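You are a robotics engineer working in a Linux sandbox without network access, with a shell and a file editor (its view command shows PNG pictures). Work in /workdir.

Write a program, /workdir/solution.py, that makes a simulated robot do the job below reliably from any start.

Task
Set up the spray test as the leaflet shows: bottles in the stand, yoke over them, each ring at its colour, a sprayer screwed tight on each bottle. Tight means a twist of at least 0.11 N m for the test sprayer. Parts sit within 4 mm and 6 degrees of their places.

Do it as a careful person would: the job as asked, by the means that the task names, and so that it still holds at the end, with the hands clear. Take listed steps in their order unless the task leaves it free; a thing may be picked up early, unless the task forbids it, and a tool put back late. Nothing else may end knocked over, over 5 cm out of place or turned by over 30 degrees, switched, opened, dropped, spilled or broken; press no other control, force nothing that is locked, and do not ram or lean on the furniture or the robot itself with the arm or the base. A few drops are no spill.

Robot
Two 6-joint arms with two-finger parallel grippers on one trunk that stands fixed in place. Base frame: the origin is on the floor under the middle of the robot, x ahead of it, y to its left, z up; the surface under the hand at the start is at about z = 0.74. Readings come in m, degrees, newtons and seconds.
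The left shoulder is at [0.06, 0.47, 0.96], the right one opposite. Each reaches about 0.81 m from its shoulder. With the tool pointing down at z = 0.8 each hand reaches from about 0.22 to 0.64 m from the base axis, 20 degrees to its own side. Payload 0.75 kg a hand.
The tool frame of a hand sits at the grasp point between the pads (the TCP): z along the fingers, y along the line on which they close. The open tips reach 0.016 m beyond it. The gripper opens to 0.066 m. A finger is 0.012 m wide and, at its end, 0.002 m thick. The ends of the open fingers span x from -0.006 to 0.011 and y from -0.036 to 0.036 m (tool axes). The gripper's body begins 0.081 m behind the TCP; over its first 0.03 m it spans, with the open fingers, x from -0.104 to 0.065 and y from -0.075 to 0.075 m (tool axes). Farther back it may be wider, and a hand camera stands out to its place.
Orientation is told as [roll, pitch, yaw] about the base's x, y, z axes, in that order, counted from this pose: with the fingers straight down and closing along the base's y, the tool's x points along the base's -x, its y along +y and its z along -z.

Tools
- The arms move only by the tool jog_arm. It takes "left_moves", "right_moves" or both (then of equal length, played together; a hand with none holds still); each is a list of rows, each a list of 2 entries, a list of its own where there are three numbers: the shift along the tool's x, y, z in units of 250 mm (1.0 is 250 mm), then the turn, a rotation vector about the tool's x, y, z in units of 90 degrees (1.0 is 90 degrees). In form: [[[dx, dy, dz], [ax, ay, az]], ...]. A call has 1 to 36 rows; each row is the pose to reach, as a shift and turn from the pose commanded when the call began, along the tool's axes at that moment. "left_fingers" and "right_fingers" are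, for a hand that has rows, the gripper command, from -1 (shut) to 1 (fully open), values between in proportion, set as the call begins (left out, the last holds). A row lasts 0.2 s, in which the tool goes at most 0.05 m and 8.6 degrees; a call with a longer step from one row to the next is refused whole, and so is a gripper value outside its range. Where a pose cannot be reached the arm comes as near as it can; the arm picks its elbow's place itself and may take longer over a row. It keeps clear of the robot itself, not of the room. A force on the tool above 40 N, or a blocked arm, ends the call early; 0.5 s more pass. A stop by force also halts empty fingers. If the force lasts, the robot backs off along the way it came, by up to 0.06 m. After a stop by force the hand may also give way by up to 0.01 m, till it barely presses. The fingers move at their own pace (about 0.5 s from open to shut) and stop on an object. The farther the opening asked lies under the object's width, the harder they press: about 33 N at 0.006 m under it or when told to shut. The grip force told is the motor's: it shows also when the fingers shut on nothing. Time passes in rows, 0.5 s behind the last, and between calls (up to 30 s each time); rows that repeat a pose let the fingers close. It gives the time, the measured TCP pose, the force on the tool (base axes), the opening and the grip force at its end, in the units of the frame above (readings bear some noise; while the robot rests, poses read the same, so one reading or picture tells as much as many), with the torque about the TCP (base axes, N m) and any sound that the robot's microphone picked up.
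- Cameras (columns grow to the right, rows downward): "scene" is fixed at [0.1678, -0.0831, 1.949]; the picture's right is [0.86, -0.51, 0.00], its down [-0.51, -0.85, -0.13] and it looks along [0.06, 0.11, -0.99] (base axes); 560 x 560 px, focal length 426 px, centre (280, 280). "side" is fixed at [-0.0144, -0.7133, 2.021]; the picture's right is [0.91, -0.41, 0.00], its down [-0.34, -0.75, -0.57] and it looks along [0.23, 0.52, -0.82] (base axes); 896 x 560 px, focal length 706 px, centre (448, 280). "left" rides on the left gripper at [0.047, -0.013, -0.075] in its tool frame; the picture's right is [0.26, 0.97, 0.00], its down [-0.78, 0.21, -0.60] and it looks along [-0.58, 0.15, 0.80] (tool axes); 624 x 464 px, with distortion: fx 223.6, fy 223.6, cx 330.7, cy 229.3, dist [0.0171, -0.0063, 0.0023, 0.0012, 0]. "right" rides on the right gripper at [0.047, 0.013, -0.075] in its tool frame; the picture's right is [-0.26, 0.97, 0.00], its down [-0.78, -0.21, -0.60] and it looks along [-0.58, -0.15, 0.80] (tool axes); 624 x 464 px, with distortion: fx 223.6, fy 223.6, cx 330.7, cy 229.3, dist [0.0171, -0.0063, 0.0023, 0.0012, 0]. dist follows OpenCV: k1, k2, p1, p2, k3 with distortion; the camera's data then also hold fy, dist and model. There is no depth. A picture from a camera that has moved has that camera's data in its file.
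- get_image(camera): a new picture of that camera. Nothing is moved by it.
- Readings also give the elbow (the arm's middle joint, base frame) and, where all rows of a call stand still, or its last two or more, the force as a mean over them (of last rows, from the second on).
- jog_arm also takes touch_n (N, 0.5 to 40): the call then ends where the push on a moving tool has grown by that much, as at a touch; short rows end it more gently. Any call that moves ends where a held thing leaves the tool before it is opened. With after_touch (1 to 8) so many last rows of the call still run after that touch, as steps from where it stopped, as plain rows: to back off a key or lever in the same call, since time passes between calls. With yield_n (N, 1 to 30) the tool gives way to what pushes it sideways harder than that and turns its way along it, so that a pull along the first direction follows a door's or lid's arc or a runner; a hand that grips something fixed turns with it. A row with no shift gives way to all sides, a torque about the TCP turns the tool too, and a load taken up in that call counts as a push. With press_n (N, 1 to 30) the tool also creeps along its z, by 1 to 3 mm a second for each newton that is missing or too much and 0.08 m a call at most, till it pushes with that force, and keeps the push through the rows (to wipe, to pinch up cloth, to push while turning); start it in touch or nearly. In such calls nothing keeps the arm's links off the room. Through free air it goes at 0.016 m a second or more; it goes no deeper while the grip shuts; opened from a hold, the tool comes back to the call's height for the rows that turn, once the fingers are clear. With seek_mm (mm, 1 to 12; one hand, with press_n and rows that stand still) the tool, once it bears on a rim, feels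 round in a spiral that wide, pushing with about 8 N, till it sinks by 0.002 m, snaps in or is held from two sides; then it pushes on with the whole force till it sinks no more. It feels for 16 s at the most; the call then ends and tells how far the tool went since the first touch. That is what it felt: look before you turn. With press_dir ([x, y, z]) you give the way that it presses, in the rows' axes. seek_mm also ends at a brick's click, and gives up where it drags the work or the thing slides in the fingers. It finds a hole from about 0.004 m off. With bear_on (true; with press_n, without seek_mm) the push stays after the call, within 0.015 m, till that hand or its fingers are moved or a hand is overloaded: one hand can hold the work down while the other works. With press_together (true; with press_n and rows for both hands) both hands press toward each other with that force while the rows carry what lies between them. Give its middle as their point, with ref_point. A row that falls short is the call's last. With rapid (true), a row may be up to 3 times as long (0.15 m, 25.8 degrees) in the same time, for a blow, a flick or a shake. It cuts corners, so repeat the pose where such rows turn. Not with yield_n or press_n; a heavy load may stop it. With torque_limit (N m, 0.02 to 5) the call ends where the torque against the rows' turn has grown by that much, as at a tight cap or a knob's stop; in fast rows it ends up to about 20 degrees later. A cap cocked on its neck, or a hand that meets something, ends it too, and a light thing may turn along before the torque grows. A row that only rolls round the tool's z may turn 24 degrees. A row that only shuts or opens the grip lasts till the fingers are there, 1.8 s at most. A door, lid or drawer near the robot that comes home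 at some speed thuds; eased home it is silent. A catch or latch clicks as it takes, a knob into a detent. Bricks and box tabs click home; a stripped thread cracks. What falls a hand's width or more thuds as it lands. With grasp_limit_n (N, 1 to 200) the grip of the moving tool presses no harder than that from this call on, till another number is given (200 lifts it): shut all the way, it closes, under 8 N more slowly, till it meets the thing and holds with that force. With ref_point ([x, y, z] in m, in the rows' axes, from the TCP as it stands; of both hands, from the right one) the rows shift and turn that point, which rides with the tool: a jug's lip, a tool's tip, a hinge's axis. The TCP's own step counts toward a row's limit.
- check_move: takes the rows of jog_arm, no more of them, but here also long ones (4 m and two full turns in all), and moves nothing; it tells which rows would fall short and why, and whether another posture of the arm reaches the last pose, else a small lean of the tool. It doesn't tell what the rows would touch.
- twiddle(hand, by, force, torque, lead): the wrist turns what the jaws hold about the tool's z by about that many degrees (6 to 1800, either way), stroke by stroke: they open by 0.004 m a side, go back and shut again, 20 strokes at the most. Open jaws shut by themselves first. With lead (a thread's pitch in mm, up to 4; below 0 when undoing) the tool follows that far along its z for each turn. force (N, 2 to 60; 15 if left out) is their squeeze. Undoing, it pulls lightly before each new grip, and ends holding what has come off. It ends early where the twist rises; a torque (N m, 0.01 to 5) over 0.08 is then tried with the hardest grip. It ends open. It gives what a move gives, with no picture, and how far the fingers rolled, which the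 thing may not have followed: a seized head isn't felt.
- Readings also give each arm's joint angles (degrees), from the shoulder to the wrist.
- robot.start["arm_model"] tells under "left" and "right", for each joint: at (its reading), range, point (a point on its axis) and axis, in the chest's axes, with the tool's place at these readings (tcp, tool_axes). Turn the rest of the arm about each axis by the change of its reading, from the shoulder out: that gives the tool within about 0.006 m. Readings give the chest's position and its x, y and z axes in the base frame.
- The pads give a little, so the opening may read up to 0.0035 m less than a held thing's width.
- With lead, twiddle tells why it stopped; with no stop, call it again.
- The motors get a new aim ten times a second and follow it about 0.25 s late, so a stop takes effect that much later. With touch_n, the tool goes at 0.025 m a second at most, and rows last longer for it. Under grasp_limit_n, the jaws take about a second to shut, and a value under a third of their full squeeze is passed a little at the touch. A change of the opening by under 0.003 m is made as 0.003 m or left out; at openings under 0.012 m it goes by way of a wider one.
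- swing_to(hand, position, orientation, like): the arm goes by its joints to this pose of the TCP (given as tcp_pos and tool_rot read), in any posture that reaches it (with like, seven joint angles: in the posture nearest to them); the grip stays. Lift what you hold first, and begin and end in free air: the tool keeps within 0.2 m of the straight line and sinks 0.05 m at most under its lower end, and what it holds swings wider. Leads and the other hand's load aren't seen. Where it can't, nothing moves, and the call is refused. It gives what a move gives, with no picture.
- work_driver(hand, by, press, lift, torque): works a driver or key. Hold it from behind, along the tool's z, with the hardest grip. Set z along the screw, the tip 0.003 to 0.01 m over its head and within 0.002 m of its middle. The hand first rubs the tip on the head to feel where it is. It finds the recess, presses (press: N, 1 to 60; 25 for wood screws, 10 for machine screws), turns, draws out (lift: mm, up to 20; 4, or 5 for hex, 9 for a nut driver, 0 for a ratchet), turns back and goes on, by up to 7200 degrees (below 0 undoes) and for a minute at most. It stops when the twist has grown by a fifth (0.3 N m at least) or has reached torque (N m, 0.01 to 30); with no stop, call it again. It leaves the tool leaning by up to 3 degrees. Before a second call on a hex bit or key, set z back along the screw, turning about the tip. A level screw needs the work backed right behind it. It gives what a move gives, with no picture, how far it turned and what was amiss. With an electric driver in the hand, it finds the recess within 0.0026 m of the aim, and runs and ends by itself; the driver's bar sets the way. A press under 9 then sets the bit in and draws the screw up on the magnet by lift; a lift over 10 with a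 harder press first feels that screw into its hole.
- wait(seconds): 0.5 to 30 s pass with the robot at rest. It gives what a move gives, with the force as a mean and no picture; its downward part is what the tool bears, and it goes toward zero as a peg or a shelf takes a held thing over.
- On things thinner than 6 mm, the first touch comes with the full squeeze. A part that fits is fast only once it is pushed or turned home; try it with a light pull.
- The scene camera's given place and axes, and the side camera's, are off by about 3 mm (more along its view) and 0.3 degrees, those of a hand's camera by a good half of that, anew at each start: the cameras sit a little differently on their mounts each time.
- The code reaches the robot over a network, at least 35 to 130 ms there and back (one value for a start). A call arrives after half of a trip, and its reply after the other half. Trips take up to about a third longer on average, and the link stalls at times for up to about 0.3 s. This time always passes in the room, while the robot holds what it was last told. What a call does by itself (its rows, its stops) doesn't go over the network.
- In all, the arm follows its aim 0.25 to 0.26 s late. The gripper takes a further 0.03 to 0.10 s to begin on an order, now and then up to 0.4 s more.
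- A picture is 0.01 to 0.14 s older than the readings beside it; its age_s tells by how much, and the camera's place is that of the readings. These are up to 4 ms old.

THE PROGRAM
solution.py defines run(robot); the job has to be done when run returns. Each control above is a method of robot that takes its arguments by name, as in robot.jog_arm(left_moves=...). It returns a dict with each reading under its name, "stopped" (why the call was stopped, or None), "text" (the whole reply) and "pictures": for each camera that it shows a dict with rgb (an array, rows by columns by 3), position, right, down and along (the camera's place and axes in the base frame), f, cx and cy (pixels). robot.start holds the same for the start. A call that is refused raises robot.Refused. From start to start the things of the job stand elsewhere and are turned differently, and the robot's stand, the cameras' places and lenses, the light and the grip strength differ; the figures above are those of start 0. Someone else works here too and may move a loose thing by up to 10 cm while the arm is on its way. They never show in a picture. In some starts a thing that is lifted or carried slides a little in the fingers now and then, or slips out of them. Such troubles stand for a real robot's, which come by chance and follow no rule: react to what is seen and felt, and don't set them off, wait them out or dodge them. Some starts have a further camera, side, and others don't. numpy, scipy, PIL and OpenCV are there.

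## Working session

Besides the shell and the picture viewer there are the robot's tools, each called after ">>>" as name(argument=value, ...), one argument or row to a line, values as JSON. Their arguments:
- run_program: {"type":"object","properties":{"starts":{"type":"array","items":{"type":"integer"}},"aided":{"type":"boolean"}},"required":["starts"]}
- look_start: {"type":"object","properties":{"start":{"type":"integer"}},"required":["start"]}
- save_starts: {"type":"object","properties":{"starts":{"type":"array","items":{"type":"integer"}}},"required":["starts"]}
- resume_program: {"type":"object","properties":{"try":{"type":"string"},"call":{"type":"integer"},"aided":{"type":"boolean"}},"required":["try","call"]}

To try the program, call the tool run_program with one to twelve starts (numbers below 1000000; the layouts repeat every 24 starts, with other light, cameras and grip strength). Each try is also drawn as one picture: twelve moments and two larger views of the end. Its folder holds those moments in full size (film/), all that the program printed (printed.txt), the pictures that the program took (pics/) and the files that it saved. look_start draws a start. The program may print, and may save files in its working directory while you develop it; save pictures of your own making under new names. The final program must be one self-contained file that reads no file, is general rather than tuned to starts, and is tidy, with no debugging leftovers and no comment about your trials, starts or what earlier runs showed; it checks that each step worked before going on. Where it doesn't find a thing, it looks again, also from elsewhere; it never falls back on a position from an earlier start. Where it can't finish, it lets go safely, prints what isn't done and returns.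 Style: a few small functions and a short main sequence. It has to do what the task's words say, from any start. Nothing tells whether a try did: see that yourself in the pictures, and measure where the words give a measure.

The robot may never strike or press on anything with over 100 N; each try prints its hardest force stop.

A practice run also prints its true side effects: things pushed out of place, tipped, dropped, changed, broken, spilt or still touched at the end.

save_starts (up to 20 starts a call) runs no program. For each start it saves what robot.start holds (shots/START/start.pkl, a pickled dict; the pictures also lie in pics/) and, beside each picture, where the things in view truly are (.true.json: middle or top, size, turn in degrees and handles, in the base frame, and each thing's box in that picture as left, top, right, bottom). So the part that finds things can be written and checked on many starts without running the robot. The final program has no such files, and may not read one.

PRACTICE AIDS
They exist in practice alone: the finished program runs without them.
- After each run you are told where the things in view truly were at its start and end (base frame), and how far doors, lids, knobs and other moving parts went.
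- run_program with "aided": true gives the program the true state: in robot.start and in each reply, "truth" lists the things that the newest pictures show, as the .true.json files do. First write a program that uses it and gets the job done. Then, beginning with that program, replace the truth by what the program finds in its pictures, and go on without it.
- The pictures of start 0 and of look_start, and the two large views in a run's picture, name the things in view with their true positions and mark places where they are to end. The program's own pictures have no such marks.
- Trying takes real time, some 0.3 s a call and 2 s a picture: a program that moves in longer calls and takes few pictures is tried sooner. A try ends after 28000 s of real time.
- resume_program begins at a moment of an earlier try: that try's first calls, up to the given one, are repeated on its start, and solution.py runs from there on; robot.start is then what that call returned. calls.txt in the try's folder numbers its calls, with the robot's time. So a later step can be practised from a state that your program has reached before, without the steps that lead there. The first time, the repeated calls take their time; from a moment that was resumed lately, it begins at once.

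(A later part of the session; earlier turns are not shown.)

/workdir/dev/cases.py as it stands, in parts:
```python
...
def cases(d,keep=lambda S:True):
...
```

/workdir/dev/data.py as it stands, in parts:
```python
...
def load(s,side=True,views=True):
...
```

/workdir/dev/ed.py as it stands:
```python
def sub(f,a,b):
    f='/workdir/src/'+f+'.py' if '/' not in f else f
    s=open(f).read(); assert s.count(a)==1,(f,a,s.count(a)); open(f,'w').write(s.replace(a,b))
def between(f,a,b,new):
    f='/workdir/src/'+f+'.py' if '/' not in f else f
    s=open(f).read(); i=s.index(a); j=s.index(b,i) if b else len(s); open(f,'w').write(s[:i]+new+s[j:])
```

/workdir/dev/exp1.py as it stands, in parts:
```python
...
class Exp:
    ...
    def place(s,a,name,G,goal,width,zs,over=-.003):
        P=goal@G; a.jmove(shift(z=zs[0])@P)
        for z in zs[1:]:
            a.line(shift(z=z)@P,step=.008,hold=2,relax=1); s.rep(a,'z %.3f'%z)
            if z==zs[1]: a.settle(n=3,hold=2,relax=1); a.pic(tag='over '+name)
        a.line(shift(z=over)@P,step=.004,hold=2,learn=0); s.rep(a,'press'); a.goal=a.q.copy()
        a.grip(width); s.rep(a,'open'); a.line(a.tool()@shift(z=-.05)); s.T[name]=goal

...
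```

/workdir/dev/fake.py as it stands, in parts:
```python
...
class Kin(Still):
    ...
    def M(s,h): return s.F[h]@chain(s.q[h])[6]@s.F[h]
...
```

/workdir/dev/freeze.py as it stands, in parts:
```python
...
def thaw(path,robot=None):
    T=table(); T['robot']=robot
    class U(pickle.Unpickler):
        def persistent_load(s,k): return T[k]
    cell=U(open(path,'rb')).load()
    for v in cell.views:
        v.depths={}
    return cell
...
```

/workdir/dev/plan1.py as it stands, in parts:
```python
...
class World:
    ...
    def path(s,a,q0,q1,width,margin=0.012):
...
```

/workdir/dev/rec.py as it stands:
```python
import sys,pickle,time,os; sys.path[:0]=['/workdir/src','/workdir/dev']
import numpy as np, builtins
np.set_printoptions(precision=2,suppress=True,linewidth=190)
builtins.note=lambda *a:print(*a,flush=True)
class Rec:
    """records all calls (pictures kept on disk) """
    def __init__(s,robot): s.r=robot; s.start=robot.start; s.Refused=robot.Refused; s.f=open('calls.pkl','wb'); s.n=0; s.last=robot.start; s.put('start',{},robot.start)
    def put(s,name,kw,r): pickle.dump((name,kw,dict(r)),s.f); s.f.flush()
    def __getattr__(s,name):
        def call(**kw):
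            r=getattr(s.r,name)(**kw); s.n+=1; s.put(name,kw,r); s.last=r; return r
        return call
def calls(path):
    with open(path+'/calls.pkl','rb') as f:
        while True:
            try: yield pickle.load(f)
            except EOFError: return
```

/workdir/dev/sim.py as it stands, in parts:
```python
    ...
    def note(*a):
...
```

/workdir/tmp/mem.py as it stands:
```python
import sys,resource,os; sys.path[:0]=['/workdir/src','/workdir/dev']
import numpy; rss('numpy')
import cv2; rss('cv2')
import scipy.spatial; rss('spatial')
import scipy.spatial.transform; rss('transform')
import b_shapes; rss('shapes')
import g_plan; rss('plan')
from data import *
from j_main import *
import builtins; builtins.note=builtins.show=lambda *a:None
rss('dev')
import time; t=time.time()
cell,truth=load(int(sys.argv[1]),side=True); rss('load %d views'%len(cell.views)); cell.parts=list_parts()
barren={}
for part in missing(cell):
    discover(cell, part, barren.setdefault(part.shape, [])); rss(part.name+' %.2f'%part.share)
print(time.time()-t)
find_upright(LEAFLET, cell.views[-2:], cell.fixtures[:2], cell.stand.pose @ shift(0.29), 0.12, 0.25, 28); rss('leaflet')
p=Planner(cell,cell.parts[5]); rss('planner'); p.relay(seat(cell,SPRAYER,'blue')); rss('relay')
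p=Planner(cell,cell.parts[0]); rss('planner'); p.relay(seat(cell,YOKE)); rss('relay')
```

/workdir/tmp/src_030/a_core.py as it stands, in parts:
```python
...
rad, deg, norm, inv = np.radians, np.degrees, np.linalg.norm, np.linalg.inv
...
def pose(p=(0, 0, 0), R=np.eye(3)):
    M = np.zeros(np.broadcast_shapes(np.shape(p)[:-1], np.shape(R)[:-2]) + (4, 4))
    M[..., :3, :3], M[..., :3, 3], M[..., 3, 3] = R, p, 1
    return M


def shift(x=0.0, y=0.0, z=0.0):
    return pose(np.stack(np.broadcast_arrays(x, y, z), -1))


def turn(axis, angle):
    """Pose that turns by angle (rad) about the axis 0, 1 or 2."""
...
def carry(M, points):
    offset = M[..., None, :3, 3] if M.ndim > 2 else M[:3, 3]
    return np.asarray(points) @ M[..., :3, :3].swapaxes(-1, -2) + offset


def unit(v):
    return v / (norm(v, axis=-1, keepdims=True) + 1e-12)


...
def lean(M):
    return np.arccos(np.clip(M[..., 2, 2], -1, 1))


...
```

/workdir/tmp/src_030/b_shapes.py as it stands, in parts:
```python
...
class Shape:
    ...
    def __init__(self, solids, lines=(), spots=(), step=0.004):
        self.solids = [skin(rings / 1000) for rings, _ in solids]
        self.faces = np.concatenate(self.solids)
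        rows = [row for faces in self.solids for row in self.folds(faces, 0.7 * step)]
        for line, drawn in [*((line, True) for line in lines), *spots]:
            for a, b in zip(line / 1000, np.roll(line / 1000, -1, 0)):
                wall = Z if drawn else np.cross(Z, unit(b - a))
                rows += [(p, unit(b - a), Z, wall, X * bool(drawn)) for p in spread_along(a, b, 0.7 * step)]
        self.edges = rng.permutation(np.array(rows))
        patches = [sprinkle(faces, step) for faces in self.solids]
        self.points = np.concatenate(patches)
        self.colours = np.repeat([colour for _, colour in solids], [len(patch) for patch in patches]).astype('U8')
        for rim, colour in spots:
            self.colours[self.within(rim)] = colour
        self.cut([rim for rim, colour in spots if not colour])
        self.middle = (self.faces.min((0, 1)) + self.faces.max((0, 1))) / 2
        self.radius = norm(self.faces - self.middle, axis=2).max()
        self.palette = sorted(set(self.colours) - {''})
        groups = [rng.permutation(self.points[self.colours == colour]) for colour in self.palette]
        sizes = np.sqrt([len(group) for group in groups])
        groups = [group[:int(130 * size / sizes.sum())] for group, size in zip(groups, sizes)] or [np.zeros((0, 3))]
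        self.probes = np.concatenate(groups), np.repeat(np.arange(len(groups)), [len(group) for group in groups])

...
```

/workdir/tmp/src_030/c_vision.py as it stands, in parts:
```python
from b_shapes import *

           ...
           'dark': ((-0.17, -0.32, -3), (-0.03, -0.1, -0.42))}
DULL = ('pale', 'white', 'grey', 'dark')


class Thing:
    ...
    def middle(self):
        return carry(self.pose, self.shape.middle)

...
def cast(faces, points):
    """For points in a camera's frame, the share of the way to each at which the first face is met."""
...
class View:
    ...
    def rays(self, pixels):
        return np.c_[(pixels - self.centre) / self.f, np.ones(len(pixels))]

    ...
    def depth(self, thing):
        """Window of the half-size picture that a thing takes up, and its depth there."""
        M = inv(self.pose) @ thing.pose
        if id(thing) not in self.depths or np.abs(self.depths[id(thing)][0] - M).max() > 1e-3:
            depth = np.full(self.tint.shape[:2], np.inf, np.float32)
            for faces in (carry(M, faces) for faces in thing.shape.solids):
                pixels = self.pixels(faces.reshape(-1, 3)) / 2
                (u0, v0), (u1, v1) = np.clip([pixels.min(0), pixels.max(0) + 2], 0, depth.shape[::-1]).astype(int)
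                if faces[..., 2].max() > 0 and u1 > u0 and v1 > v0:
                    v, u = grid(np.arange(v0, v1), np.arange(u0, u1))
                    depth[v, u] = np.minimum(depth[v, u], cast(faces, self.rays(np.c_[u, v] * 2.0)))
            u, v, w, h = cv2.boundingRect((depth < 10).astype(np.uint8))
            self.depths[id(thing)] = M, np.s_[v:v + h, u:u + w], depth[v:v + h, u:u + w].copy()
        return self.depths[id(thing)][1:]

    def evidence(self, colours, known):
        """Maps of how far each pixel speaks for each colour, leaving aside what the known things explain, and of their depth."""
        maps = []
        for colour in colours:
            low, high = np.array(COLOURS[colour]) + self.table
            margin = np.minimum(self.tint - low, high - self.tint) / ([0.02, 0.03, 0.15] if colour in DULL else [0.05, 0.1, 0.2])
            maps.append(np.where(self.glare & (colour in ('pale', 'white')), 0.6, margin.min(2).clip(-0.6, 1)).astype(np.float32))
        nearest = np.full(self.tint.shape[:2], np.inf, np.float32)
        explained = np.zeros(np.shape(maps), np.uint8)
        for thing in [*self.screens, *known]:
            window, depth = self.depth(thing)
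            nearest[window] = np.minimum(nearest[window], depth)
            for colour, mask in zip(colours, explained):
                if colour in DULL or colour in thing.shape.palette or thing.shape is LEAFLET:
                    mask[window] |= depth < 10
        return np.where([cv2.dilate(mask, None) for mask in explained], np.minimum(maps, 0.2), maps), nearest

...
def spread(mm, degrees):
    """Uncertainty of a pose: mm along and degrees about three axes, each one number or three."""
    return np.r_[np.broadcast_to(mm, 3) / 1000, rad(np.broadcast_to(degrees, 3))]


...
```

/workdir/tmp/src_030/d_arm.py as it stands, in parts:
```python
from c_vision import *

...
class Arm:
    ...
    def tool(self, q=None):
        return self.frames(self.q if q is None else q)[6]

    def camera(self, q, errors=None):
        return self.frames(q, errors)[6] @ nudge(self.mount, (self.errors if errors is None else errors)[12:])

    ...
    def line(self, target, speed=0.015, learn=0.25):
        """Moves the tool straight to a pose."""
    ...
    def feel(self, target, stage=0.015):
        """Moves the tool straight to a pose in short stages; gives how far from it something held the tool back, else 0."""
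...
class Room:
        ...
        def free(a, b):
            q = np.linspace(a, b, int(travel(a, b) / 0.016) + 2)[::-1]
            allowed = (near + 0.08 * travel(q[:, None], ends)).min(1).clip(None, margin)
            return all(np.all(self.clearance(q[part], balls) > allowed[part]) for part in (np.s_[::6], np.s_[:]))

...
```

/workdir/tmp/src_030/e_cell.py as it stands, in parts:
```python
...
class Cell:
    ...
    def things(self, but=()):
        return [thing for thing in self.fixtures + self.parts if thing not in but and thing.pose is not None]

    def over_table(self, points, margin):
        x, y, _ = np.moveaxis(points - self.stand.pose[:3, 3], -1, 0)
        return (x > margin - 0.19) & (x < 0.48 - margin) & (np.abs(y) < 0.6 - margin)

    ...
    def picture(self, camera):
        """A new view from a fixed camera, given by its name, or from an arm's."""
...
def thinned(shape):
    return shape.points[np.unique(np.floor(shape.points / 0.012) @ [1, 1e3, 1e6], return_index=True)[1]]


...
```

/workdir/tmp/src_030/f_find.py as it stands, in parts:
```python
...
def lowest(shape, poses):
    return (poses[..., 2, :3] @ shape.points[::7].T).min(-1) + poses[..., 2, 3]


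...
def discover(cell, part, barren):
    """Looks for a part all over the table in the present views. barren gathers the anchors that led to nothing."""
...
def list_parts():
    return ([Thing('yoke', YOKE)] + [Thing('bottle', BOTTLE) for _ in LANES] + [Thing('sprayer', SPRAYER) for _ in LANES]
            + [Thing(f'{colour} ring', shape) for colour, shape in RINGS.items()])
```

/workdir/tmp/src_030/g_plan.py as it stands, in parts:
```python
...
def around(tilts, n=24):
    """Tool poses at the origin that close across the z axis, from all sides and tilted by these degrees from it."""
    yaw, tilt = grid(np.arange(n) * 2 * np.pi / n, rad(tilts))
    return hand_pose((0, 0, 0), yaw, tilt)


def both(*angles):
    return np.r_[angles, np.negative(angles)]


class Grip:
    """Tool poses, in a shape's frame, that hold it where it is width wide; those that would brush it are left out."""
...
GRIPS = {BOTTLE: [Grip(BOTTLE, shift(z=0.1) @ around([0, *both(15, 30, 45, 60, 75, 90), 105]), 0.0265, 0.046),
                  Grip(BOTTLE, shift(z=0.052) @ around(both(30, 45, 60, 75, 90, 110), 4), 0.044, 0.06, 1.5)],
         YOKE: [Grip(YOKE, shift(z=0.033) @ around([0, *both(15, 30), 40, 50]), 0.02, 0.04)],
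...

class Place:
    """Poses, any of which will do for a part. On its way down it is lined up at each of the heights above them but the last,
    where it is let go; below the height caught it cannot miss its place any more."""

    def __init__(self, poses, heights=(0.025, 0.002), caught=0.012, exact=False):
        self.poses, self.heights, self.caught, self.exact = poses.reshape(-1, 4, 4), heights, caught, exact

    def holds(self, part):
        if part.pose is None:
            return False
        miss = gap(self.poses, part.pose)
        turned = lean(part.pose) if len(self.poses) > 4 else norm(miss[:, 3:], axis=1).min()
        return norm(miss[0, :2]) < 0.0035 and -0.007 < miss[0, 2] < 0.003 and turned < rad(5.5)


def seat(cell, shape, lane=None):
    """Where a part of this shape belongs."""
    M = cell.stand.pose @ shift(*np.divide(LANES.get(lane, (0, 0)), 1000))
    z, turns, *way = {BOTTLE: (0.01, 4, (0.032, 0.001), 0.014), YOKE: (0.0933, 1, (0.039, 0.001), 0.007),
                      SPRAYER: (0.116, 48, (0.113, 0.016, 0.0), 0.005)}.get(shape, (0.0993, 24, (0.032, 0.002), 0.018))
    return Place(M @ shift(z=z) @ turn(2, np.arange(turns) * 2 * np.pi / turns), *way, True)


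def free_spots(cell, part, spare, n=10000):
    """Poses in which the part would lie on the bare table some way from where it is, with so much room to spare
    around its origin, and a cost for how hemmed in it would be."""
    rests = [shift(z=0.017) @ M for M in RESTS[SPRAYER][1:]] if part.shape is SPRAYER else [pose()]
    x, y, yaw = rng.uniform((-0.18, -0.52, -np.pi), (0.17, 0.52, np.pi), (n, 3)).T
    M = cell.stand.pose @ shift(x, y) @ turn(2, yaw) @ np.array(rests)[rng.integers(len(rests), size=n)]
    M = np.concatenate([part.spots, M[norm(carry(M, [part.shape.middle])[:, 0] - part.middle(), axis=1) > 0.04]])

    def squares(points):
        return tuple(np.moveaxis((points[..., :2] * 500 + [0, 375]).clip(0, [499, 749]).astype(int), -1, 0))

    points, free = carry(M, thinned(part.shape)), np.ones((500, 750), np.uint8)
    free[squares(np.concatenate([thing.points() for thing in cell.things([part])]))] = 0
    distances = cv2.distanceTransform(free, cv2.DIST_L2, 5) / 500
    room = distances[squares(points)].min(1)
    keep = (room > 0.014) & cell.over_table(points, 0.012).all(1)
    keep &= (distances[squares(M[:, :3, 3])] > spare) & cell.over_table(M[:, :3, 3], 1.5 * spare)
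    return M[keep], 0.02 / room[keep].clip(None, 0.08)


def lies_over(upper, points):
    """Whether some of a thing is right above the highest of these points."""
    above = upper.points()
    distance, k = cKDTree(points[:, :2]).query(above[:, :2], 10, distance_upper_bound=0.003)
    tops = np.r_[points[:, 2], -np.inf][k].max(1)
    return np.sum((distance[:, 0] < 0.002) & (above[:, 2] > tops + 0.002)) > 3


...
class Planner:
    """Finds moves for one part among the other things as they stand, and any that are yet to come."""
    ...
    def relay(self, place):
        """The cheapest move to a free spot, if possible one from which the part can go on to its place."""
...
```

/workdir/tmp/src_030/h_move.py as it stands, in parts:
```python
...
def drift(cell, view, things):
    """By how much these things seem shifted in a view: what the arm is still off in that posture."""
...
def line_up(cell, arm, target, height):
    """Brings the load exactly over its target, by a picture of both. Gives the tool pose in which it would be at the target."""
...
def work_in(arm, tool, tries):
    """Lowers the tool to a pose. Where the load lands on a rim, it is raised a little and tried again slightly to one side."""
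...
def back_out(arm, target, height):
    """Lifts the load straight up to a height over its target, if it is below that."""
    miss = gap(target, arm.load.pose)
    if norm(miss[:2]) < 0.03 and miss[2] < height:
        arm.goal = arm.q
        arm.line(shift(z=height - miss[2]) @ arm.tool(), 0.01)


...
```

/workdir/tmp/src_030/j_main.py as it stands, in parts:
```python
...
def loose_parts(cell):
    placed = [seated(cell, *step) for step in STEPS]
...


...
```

```bash
cd /workdir && export OMP_NUM_THREADS=1 OPENBLAS_NUM_THREADS=1 && PYTHONPATH=dev python - <<'E'
from ed import *
sub('c_vision','''"""Window of the half-size picture that a thing takes up, and its depth there."""''','''"""Window of the half-size picture that a thing takes up, and its depth there in mm."""''')
sub('c_vision',"depth = np.full(self.tint.shape[:2], np.inf, np.float32)\n            for","depth = np.full(self.tint.shape[:2], FAR, np.uint16)\n            for")
sub('c_vision',"cast(faces, self.rays(np.c_[u, v] * 2.0)))","1000 * cast(faces, self.rays(np.c_[u, v] * 2.0)))")
sub('c_vision',"(depth < 10).astype","(depth < FAR).astype")
sub('c_vision',"nearest = np.full(self.tint.shape[:2], np.inf, np.float32)","nearest = np.full(self.tint.shape[:2], FAR, np.uint16)")
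sub('c_vision',"mask[window] |= depth < 10","mask[window] |= depth < FAR")
sub('c_vision',"np.int8(100 * maps), np.uint16(1e4 * nearest.clip(0, 6))","np.int8(100 * maps), nearest")
sub('c_vision',"and of their depth (0.1 mm).","and of their depth.")
sub('c_vision',"seen &= 1e4 * (z - 0.004) < nearest.take(index)","seen &= 1000 * z - 4.5 < nearest.take(index)")
sub('c_vision',"DULL = ('pale', 'white', 'grey', 'dark')\n","DULL = ('pale', 'white', 'grey', 'dark')\nFAR = 9999\n")
between('g_plan',"    points, free = carry(M, thinned(part.shape))","\n\ndef lies_over",'''    free = np.zeros((500, 750), np.uint8)
    free[cell.over_table(np.stack(np.mgrid[:500, -375:375, :1], -1)[:, :, 0] / 500, -0.002)] = 1
    free[squares(np.concatenate([thing.points() for thing in cell.things([part])]))] = 0
    distances, points = cv2.distanceTransform(free, cv2.DIST_L2, 5) / 500, thinned(part.shape)
    room = np.concatenate([distances[squares(carry(batch, points))].min(1) for batch in np.array_split(M, 20)])
    keep = (room > 0.014) & (distances[squares(M[:, :3, 3])] > spare) & cell.over_table(M[:, :3, 3], 1.5 * spare)
    return M[keep], 0.02 / room[keep].clip(None, 0.08)
''')
E
python tmp/mem.py 8
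```

```text
numpy now 27 peak 27
cv2 now 43 peak 42
spatial now 77 peak 77
transform now 77 peak 77
shapes now 84 peak 97
plan now 87 peak 97
dev now 89 peak 97
load 34 views now 153 peak 153
yoke 0.82 now 254 peak 254
bottle 0.74 now 254 peak 254
bottle 0.80 now 254 peak 254
bottle 0.76 now 254 peak 254
bottle 0.71 now 254 peak 254
sprayer 0.70 now 254 peak 254
sprayer 0.65 now 254 peak 254
sprayer 0.71 now 254 peak 254
sprayer 0.66 now 254 peak 254
blue ring 0.81 now 254 peak 254
red ring 0.79 now 254 peak 254
green ring 0.73 now 254 peak 254
yellow ring 0.78 now 254 peak 254
14.522466659545898
leaflet now 255 peak 254
planner now 255 peak 254
relay now 255 peak 255
planner now 255 peak 255
relay now 255 peak 255
```

```bash
cd /workdir && export OMP_NUM_THREADS=1 OPENBLAS_NUM_THREADS=1 && PYTHONPATH=dev python - <<'E'
from ed import *
between('g_plan',"    free = np.zeros((500, 750), np.uint8)","\n\ndef lies_over",'''    def room_around(points):
        return distances[squares(points)].min(1) * cell.over_table(points, 0.012).all(1)

    free, sample = np.ones((500, 750), np.uint8), thinned(part.shape)
    free[squares(np.concatenate([thing.points() for thing in cell.things([part])]))] = 0
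    distances = cv2.distanceTransform(free, cv2.DIST_L2, 5) / 500
    room = np.concatenate([room_around(carry(batch, sample)) for batch in np.array_split(M, 20)])
    keep = (room > 0.014) & (distances[squares(M[:, :3, 3])] > spare) & cell.over_table(M[:, :3, 3], 1.5 * spare)
    return M[keep], 0.02 / room[keep].clip(None, 0.08)
''')
E
cat > tmp/mem2.py <<'E'
import sys,tracemalloc; sys.path[:0]=['/workdir/src','/workdir/dev']
from data import *
from j_main import *
import f_find,builtins; builtins.note=builtins.show=lambda *a:None
cell,truth=load(8,side=True); cell.parts=list_parts()
tracemalloc.start()
def wrapf(m,n):
    f=getattr(m,n)
    def g(*a,**k):
        tracemalloc.reset_peak(); r=f(*a,**k); print(n,[x>>20 for x in tracemalloc.get_traced_memory()]); return r
    setattr(m,n,g)
for n in 'Search anchors match_at refine'.split(): wrapf(f_find,n)
discover(cell,cell.parts[0],[])
print(sum(d[2].nbytes for v in cell.views for d in v.depths.values())>>20)
E
python tmp/mem2.py
```

```text
Search [22, 36]
anchors [23, 28]
anchors [24, 29]
anchors [26, 32]
anchors [27, 34]
Search [31, 39]
match_at [54, 80]
Search [58, 70]
match_at [60, 93]
Search [64, 76]
match_at [60, 86]
refine [60, 62]
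5
```

```bash
cd /workdir && export OMP_NUM_THREADS=1 OPENBLAS_NUM_THREADS=1 && PYTHONPATH=dev python - <<'E'
from ed import *
sub('f_find',"shape.points[::7].T","shape.corners.T")
sub('b_shapes',"        self.faces = np.concatenate(self.solids)\n","        self.faces = np.concatenate(self.solids)\n        self.corners = np.unique(self.faces.reshape(-1, 3), axis=0)\n")
sub('b_shapes',"(self.faces.min((0, 1)) + self.faces.max((0, 1))) / 2","(self.corners.min(0) + self.corners.max(0)) / 2")
sub('b_shapes',"norm(self.faces - self.middle, axis=2).max()","norm(self.corners - self.middle, axis=1).max()")
E
cat > tmp/b1.py <<'E'
import sys; sys.path[:0]=['/workdir/dev']
from cases import *
np.set_printoptions(precision=2,suppress=True,linewidth=200); rows=[]
for run in sys.argv[1:]:
  prev=None
  for S,cell,arm,part in cases(run,lambda S:S['kind']=='inspect' and S['name']=='sprayer'):
    if S['after'] is None: continue
    lane=min(LANES,key=lambda l:norm(seat(cell,SPRAYER,l).poses[0,:2,3]-S['after'][:2,3])); T=seat(cell,SPRAYER,lane).poses[0]
    m=(S['after']-T)[:3,3]
    if norm(m[:2])>.006 or m[2]>.0035: continue
    view=cell.picture(arm); others=cell.things([part]); tool=arm.tool(); t=Thing('',SPRAYER,S['after'])
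    f=Fit(t,[view],others,spread((3.5,1,3.5),(4,9,6)),tool,(3,2,1.5,1.5))
    centre=cell.stand.middle(); part.pose=t.pose
    guides=[x for x in cell.things([part]) if x is cell.stand or max(norm(x.middle()[:2]-T[:2,3]),norm((x.middle()-centre)[:2]))<0.085]
    d=drift(cell,view,guides); los=unit((T[:3,3]-view.pose[:3,3])*[1,1,0]); side=np.cross(Z,los); r=(t.pose-T)[:3,3]
    el=deg(np.arcsin(unit(view.pose[:3,3]-T[:3,3])[2]))
    row=np.r_[S['grip'],el,f.share,(r-d)@los*1e3,(r-d)@side*1e3,r@los*1e3,r@side*1e3,d@los*1e3,d@side*1e3,r[2]*1e3]; rows.append(row); print(run,S['n'],arm.side[0],lane[0],row)
rows=np.array(rows); print(np.median(rows,0),rows.std(0))
for g in range(4): k=rows[:,0]==g; k.any() and print(g,k.sum(),np.median(rows[k],0),rows[k].std(0))
E
python tmp/b1.py 027_start42 027_start44 027_start26 027_start38 028_start28 028_start41 028_start45 028_start46 030_start27 030_start105 030_start36 030_start40 030_start43 030_start47
```

```text
027_start42 406 l b [  1.   -13.76   0.67   0.41  -0.04   0.86  -0.95   0.45  -0.91   1.75]
027_start42 470 r r [ 2.   17.37  0.69  0.24 -0.89  0.24 -0.07 -0.    0.82  2.24]
027_start42 574 l g [  1.   -13.29   0.65  -0.31   0.66   0.4    0.22   0.72  -0.44   1.08]
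027_start42 639 r y [ 1.   42.59  0.77  0.09  0.55 -0.31 -0.22 -0.41 -0.77  1.32]
027_start44 350 l b [ 1.   40.57  0.8  -0.59  0.56 -0.46  0.18  0.13 -0.38  1.28]
027_start44 434 r r [ 0.   49.34  0.81 -0.97 -0.16 -0.3  -0.3   0.67 -0.14  1.37]
027_start44 620 r y [ 2.   22.72  0.77 -0.87  0.39 -0.84  0.33  0.02 -0.06  1.35]
027_start26 331 r b [ 0.   48.41  0.77  0.95  0.16  0.55  0.24 -0.4   0.08  0.54]
027_start26 397 r r [ 1.   -6.44  0.77  0.72 -0.89  0.73 -0.59  0.01  0.3   0.63]
027_start38 429 r r [ 1.   41.71  0.85  0.51  0.08  0.27 -0.3  -0.24 -0.38  0.99]
027_start38 494 r g [ 1.    3.27  0.57 -0.08 -0.87  0.6  -0.21  0.69  0.67  3.26]
027_start38 686 r y [ 1.   41.62  0.78 -0.06  0.37  0.88 -0.16  0.94 -0.53  1.21]
028_start28 318 l b [  1.   -14.66   0.68   0.16   1.26   0.09   1.6   -0.08   0.35   1.97]
028_start28 383 r r [ 2.   21.47  0.8  -0.78 -0.45 -0.61 -0.55  0.18 -0.1   2.31]
028_start28 595 r y [ 1.   42.38  0.8   0.23 -0.72  0.37 -1.99  0.14 -1.27  1.12]
028_start41 557 l b [ 1.   40.32  0.86  1.31  0.13  1.22  0.94 -0.09  0.8   1.49]
028_start41 621 r r [ 0.   15.62  0.74  0.94 -1.8   0.32 -2.16 -0.62 -0.36  2.2 ]
028_start41 690 r g [ 2.   21.14  0.76 -1.27  0.26 -0.33  0.96  0.95  0.7   0.48]
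028_start41 781 r y [ 1.   -5.    0.65  0.45 -0.23  0.36 -0.34 -0.09 -0.11  0.81]
028_start45 438 l b [ 2.   33.37  0.83 -0.2   0.26  0.97 -0.31  1.17 -0.57  1.01]
028_start45 514 r r [ 0.   49.93  0.82  0.91 -0.68  0.94 -0.15  0.02  0.53  1.66]
028_start45 679 r y [ 2.   19.15  0.73 -1.31  0.79 -0.51  1.17  0.81  0.38  0.64]
028_start46 381 l b [ 1.   38.9   0.82 -0.44 -0.08 -0.65 -0.51 -0.2  -0.43  0.58]
028_start46 445 r r [ 1.    1.64  0.61 -0.44  0.73 -0.23  1.12  0.21  0.39  2.29]
028_start46 529 r g [ 2.   17.85  0.69  0.93 -0.34  1.58 -0.98  0.65 -0.64  0.77]
028_start46 636 r y [ 1.   45.07  0.84  0.5  -0.55  0.91 -1.76  0.41 -1.21  0.69]
030_start27 313 r b [ 0.   50.28  0.77  0.6   0.18  0.74  0.62  0.13  0.44  0.36]
030_start27 453 r g [ 2.   21.95  0.74  0.25 -1.13  0.33 -1.99  0.08 -0.86  2.25]
030_start27 519 r y [ 1.   -6.43  0.65  1.32  0.18  1.66 -0.8   0.34 -0.99  1.99]
030_start105 288 r b [ 0.   38.01  0.83 -1.11  0.8  -0.88  0.54  0.23 -0.26  0.15]
030_start105 356 r r [ 1.   -7.4   0.68  0.16 -0.99 -0.13 -1.63 -0.28 -0.64  1.06]
030_start36 304 r b [ 0.   49.76  0.79 -0.57  0.35 -1.37 -0.14 -0.8  -0.49  1.14]
030_start36 369 r r [ 1.   -6.58  0.69  1.64 -0.6   1.71 -1.15  0.07 -0.55  1.29]
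030_start36 520 r y [ 1.   49.65  0.85  0.73  0.38  0.24  0.41 -0.49  0.03  0.44]
030_start40 291 r b [ 0.   50.37  0.79 -0.02  0.57  0.36  0.47  0.38 -0.1   0.62]
030_start40 358 r r [ 2.   21.11  0.81 -0.94 -0.54 -0.03 -0.64  0.91 -0.1   0.63]
030_start40 442 r g [ 1.   -6.72  0.6   2.93  0.56  2.5   0.71 -0.43  0.15  1.5 ]
030_start40 511 r y [ 3.   29.42  0.83 -1.3   0.96 -1.06  0.15  0.23 -0.8   0.68]
030_start43 297 r b [ 0.   36.59  0.85 -0.09 -0.22 -0.24  0.16 -0.15  0.38  0.28]
030_start43 385 r r [ 1.   -6.99  0.77  2.37 -0.3   2.74 -0.39  0.37 -0.09  1.96]
030_start43 674 r y [ 1.   42.64  0.78  0.48 -1.12  0.51 -2.05  0.02 -0.93  1.92]
030_start47 355 l b [  1.   -18.91   0.7    0.04   0.18   0.59  -0.15   0.55  -0.34   0.92]
030_start47 445 r r [ 1.   -8.03  0.66  2.28 -0.39  2.16 -0.76 -0.12 -0.37  1.61]
030_start47 564 r g [ 2.   21.68  0.82  0.64  1.02  1.22  0.41  0.58 -0.61  0.51]
[ 1.   21.82  0.77  0.2   0.11  0.36 -0.18  0.13 -0.3   1.13] [ 0.72 22.63  0.08  0.96  0.67  0.9   0.9   0.45  0.54  0.68]
0 9 [ 0.   49.34  0.79 -0.02  0.16  0.32  0.16  0.02 -0.1   0.62] [ 0.   10.99  0.03  0.78  0.73  0.73  0.8   0.45  0.35  0.67]
1 24 [ 1.   -1.68  0.73  0.43  0.02  0.55 -0.32  0.05 -0.38  1.28] [ 0.   25.27  0.09  0.91  0.61  0.88  0.93  0.38  0.55  0.63]
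2 10 [ 2.   21.3   0.77 -0.49 -0.04  0.1  -0.19  0.61 -0.1   0.89] [0.   4.22 0.05 0.77 0.68 0.78 0.9  0.41 0.55 0.73]
3 1 [ 3.   29.42  0.83 -1.3   0.96 -1.06  0.15  0.23 -0.8   0.68] [0. 0. 0. 0. 0. 0. 0. 0. 0. 0.]
```

```bash
cd /workdir && export OMP_NUM_THREADS=1 OPENBLAS_NUM_THREADS=1 && PYTHONPATH=dev python - <<'E'
from ed import *
between('h_move','def work_in(','def back_out(','''def work_in(arm, tool, asides):
    """Lowers the tool to a pose. While the load lands on a rim, it is raised a little and tried again with the next shift aside."""
    arm.feel(tool, 0.022)
    for aside in asides:
        short = gap(tool, arm.tool())[2]
        if short < 0.005:
            return
        note('   peck', aside * 1000, 'short %.1f' % (short * 1000))
        arm.goal = arm.q
        arm.line(pose(aside + (short + 0.004) * Z) @ tool, 0.007, 0.0)
        arm.feel(pose(aside) @ tool)


def spiral(arm, n):
    """Ever wider shifts to all sides, beginning along the camera's line of sight, where its pictures tell least."""
    x, y, _ = arm.load.pose[:3, 3] - arm.camera(arm.q)[:3, 3]
    return turn(2, np.arctan2(y, x) + 2.4 * np.arange(n))[:, :3, 0] * (0.0013 + 0.00014 * np.arange(n))[:, None]


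''')
between('h_move',"    k = 0\n    for _ in range(len(heights) + 2):","        if last:\n            inspect",'''    k, tries = 0, place.exact * (3 if arm.load.shape in (SPRAYER, YOKE) else 1)
    asides = spiral(arm, 15)
    for _ in range(len(heights) + 2):
        tool, last = line_up(cell, arm, target, heights[k]), k == len(heights) - 2
        now, asides = np.split(asides, [last * tries])
        work_in(arm, shift(z=heights[k + 1]) @ tool, now)
''')
E
python dev/freeze.py 030_start25 next_move 158; cat > tmp/l1.py <<'E'
import sys,builtins,time; sys.path[:0]=['/workdir/src','/workdir/dev']
builtins.note=builtins.show=builtins.judge=lambda *a:None
from j_main import *
from freeze import thaw
np.set_printoptions(precision=2,suppress=True,linewidth=200)
cell=thaw('/workdir/tmp/fz_030_start25_158.pkl'); b=[p for p in loose_parts(cell) if p.shape is BOTTLE][0]; print(b.pose)
P=Planner(cell,b)
for arm,grip,G,c in P.picks:
    print(arm.side,GRIPS[BOTTLE].index(grip),len(G),c.min(),'tilt rel bottle',np.unique(np.round(180-deg(lean(G)),-1)))
m=P.relay(seat(cell,BOTTLE,'green')); print(m.cost, m.place and m.place.poses)
E
python tmp/l1.py
```

```text
[[-0.61  0.02 -0.79  0.28]
 [-0.8  -0.01  0.61  0.18]
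 [-0.    1.    0.02  0.76]
 [ 0.    0.    0.    1.  ]]
left 1 1 2.331866277126939 tilt rel bottle [110.]
inf None
```

```bash
cd /workdir && export OMP_NUM_THREADS=1 OPENBLAS_NUM_THREADS=1 && PYTHONPATH=dev python - <<'E'
from ed import *
sub('g_plan',"Grip(BOTTLE, shift(z=0.052) @ around(both(30, 45, 60, 75, 90, 110), 4), 0.044, 0.06, 1.5)]",
 "Grip(BOTTLE, shift(z=[0.056, 0.025])[:, None] @ around(both(*range(30, 151, 15)), 4), 0.044, 0.06, 1.5)]")
sub('g_plan',"""    rests = [shift(z=0.017) @ M for M in RESTS[SPRAYER][1:]] if part.shape is SPRAYER else [pose()]
""","""    rests = LAYS.get(part.shape, [pose()])
""")
sub('g_plan',"""

class Place:""","""
LAYS = {BOTTLE: [pose(), *(shift(z=0.022) @ SIDEWAYS @ turn(2, rad([0, 90, 180, 270])))], SPRAYER: shift(z=0.017) @ RESTS[SPRAYER][1:]}


class Place:""")
E
python tmp/l1.py; sed -n 1,60p dev/fake.py
```

```text
[[-0.61  0.02 -0.79  0.28]
 [-0.8  -0.01  0.61  0.18]
 [-0.    1.    0.02  0.76]
 [ 0.    0.    0.    1.  ]]
left 1 7 2.2579934544032705 tilt rel bottle [ 90. 100. 110. 120.]
8.074736015486879 [[[-0.62  0.    0.78  0.25]
  [ 0.78  0.    0.62  0.21]
  [-0.    1.   -0.    0.76]
  [ 0.    0.    0.    1.  ]]]
import sys,pickle,time; sys.path[:0]=['/workdir/src','/workdir/dev']
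import rec
from viz import *
class Still:
    """robot that only answers get_image from stored pictures"""
    Refused=RuntimeError
    def __init__(s,start,pics): s.start=start; s.pics=pics
    def get_image(s,camera): return {'pictures':{camera:s.pics[camera]}}
from a_core import *
class Kin(Still):
    """ideal kinematic robot"""
    def __init__(s,start,pics=None):
        s.start=start; s.pics=pics or start['pictures']; s.rows=0; s.calls=0
        s.q={h:rad(np.delete(start[h+'_joint angles'],2)) for h in('left','right')}; s.w={'left':.066,'right':.066}; s.F={'left':np.diag([1,-1,1,1.]),'right':np.eye(4)}
    def M(s,h): return s.F[h]@chain(s.q[h])[6]@s.F[h]
    def set(s,h,M):
        q=posture(s.F[h]@M@s.F[h])
        if np.isnan(q).any(): return False
        s.q[h]=q; return True
    def reply(s,text=''):
        r={'stopped':None,'text':text}; s.calls+=1
        for h in s.q:
            M=s.M(h); r.update({h+'_joint angles':np.insert(deg(s.q[h]),2,0),h+'_gripper_width':s.w[h],h+'_gripper_force':0,h+'_ft_force':[0,0,0],h+'_tcp_pos':M[:3,3],h+'_tool_rot':Rotation.from_matrix((M@DOWN)[:3,:3]).as_euler('xyz',degrees=True)})
        return r
    def swing_to(s,hand,position,orientation,like=None):
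        s.set(hand,pose(position,Rotation.from_euler('xyz',orientation,degrees=True).as_matrix())@DOWN); return s.reply()
    def wait(s,seconds): return s.reply()
    def fingers(s,h,w): s.w[h]=w
    def moved(s,h): pass
    def jog_arm(s,**k):
        for h in s.q:
            if h+'_moves' in k:
                if h+'_fingers' in k: s.fingers(h,(k[h+'_fingers']+1)/2*.066)
                M0=s.M(h); assert 1<=len(k[h+'_moves'])<=36
                for d,a in k[h+'_moves']:
                    s.rows+=1
                    if not s.set(h,M0@nudge(pose(),np.r_[np.array(d)*.25,np.array(a)*np.pi/2])): return s.reply('out of reach')
                    s.moved(h)
        return s.reply()
    def get_image(s,camera):
        p=dict(s.pics[camera])
        if camera in s.q:
            from c_vision import camera_pose
            q=rad(np.delete(s.start[camera+'_joint angles'],2)); M=s.M(camera)@inv(s.F[camera]@chain(q)[6]@s.F[camera])@camera_pose(p)
            p.update(position=M[:3,3],right=M[:3,0],down=M[:3,1],along=M[:3,2])
        return {'pictures':{camera:p}}
```

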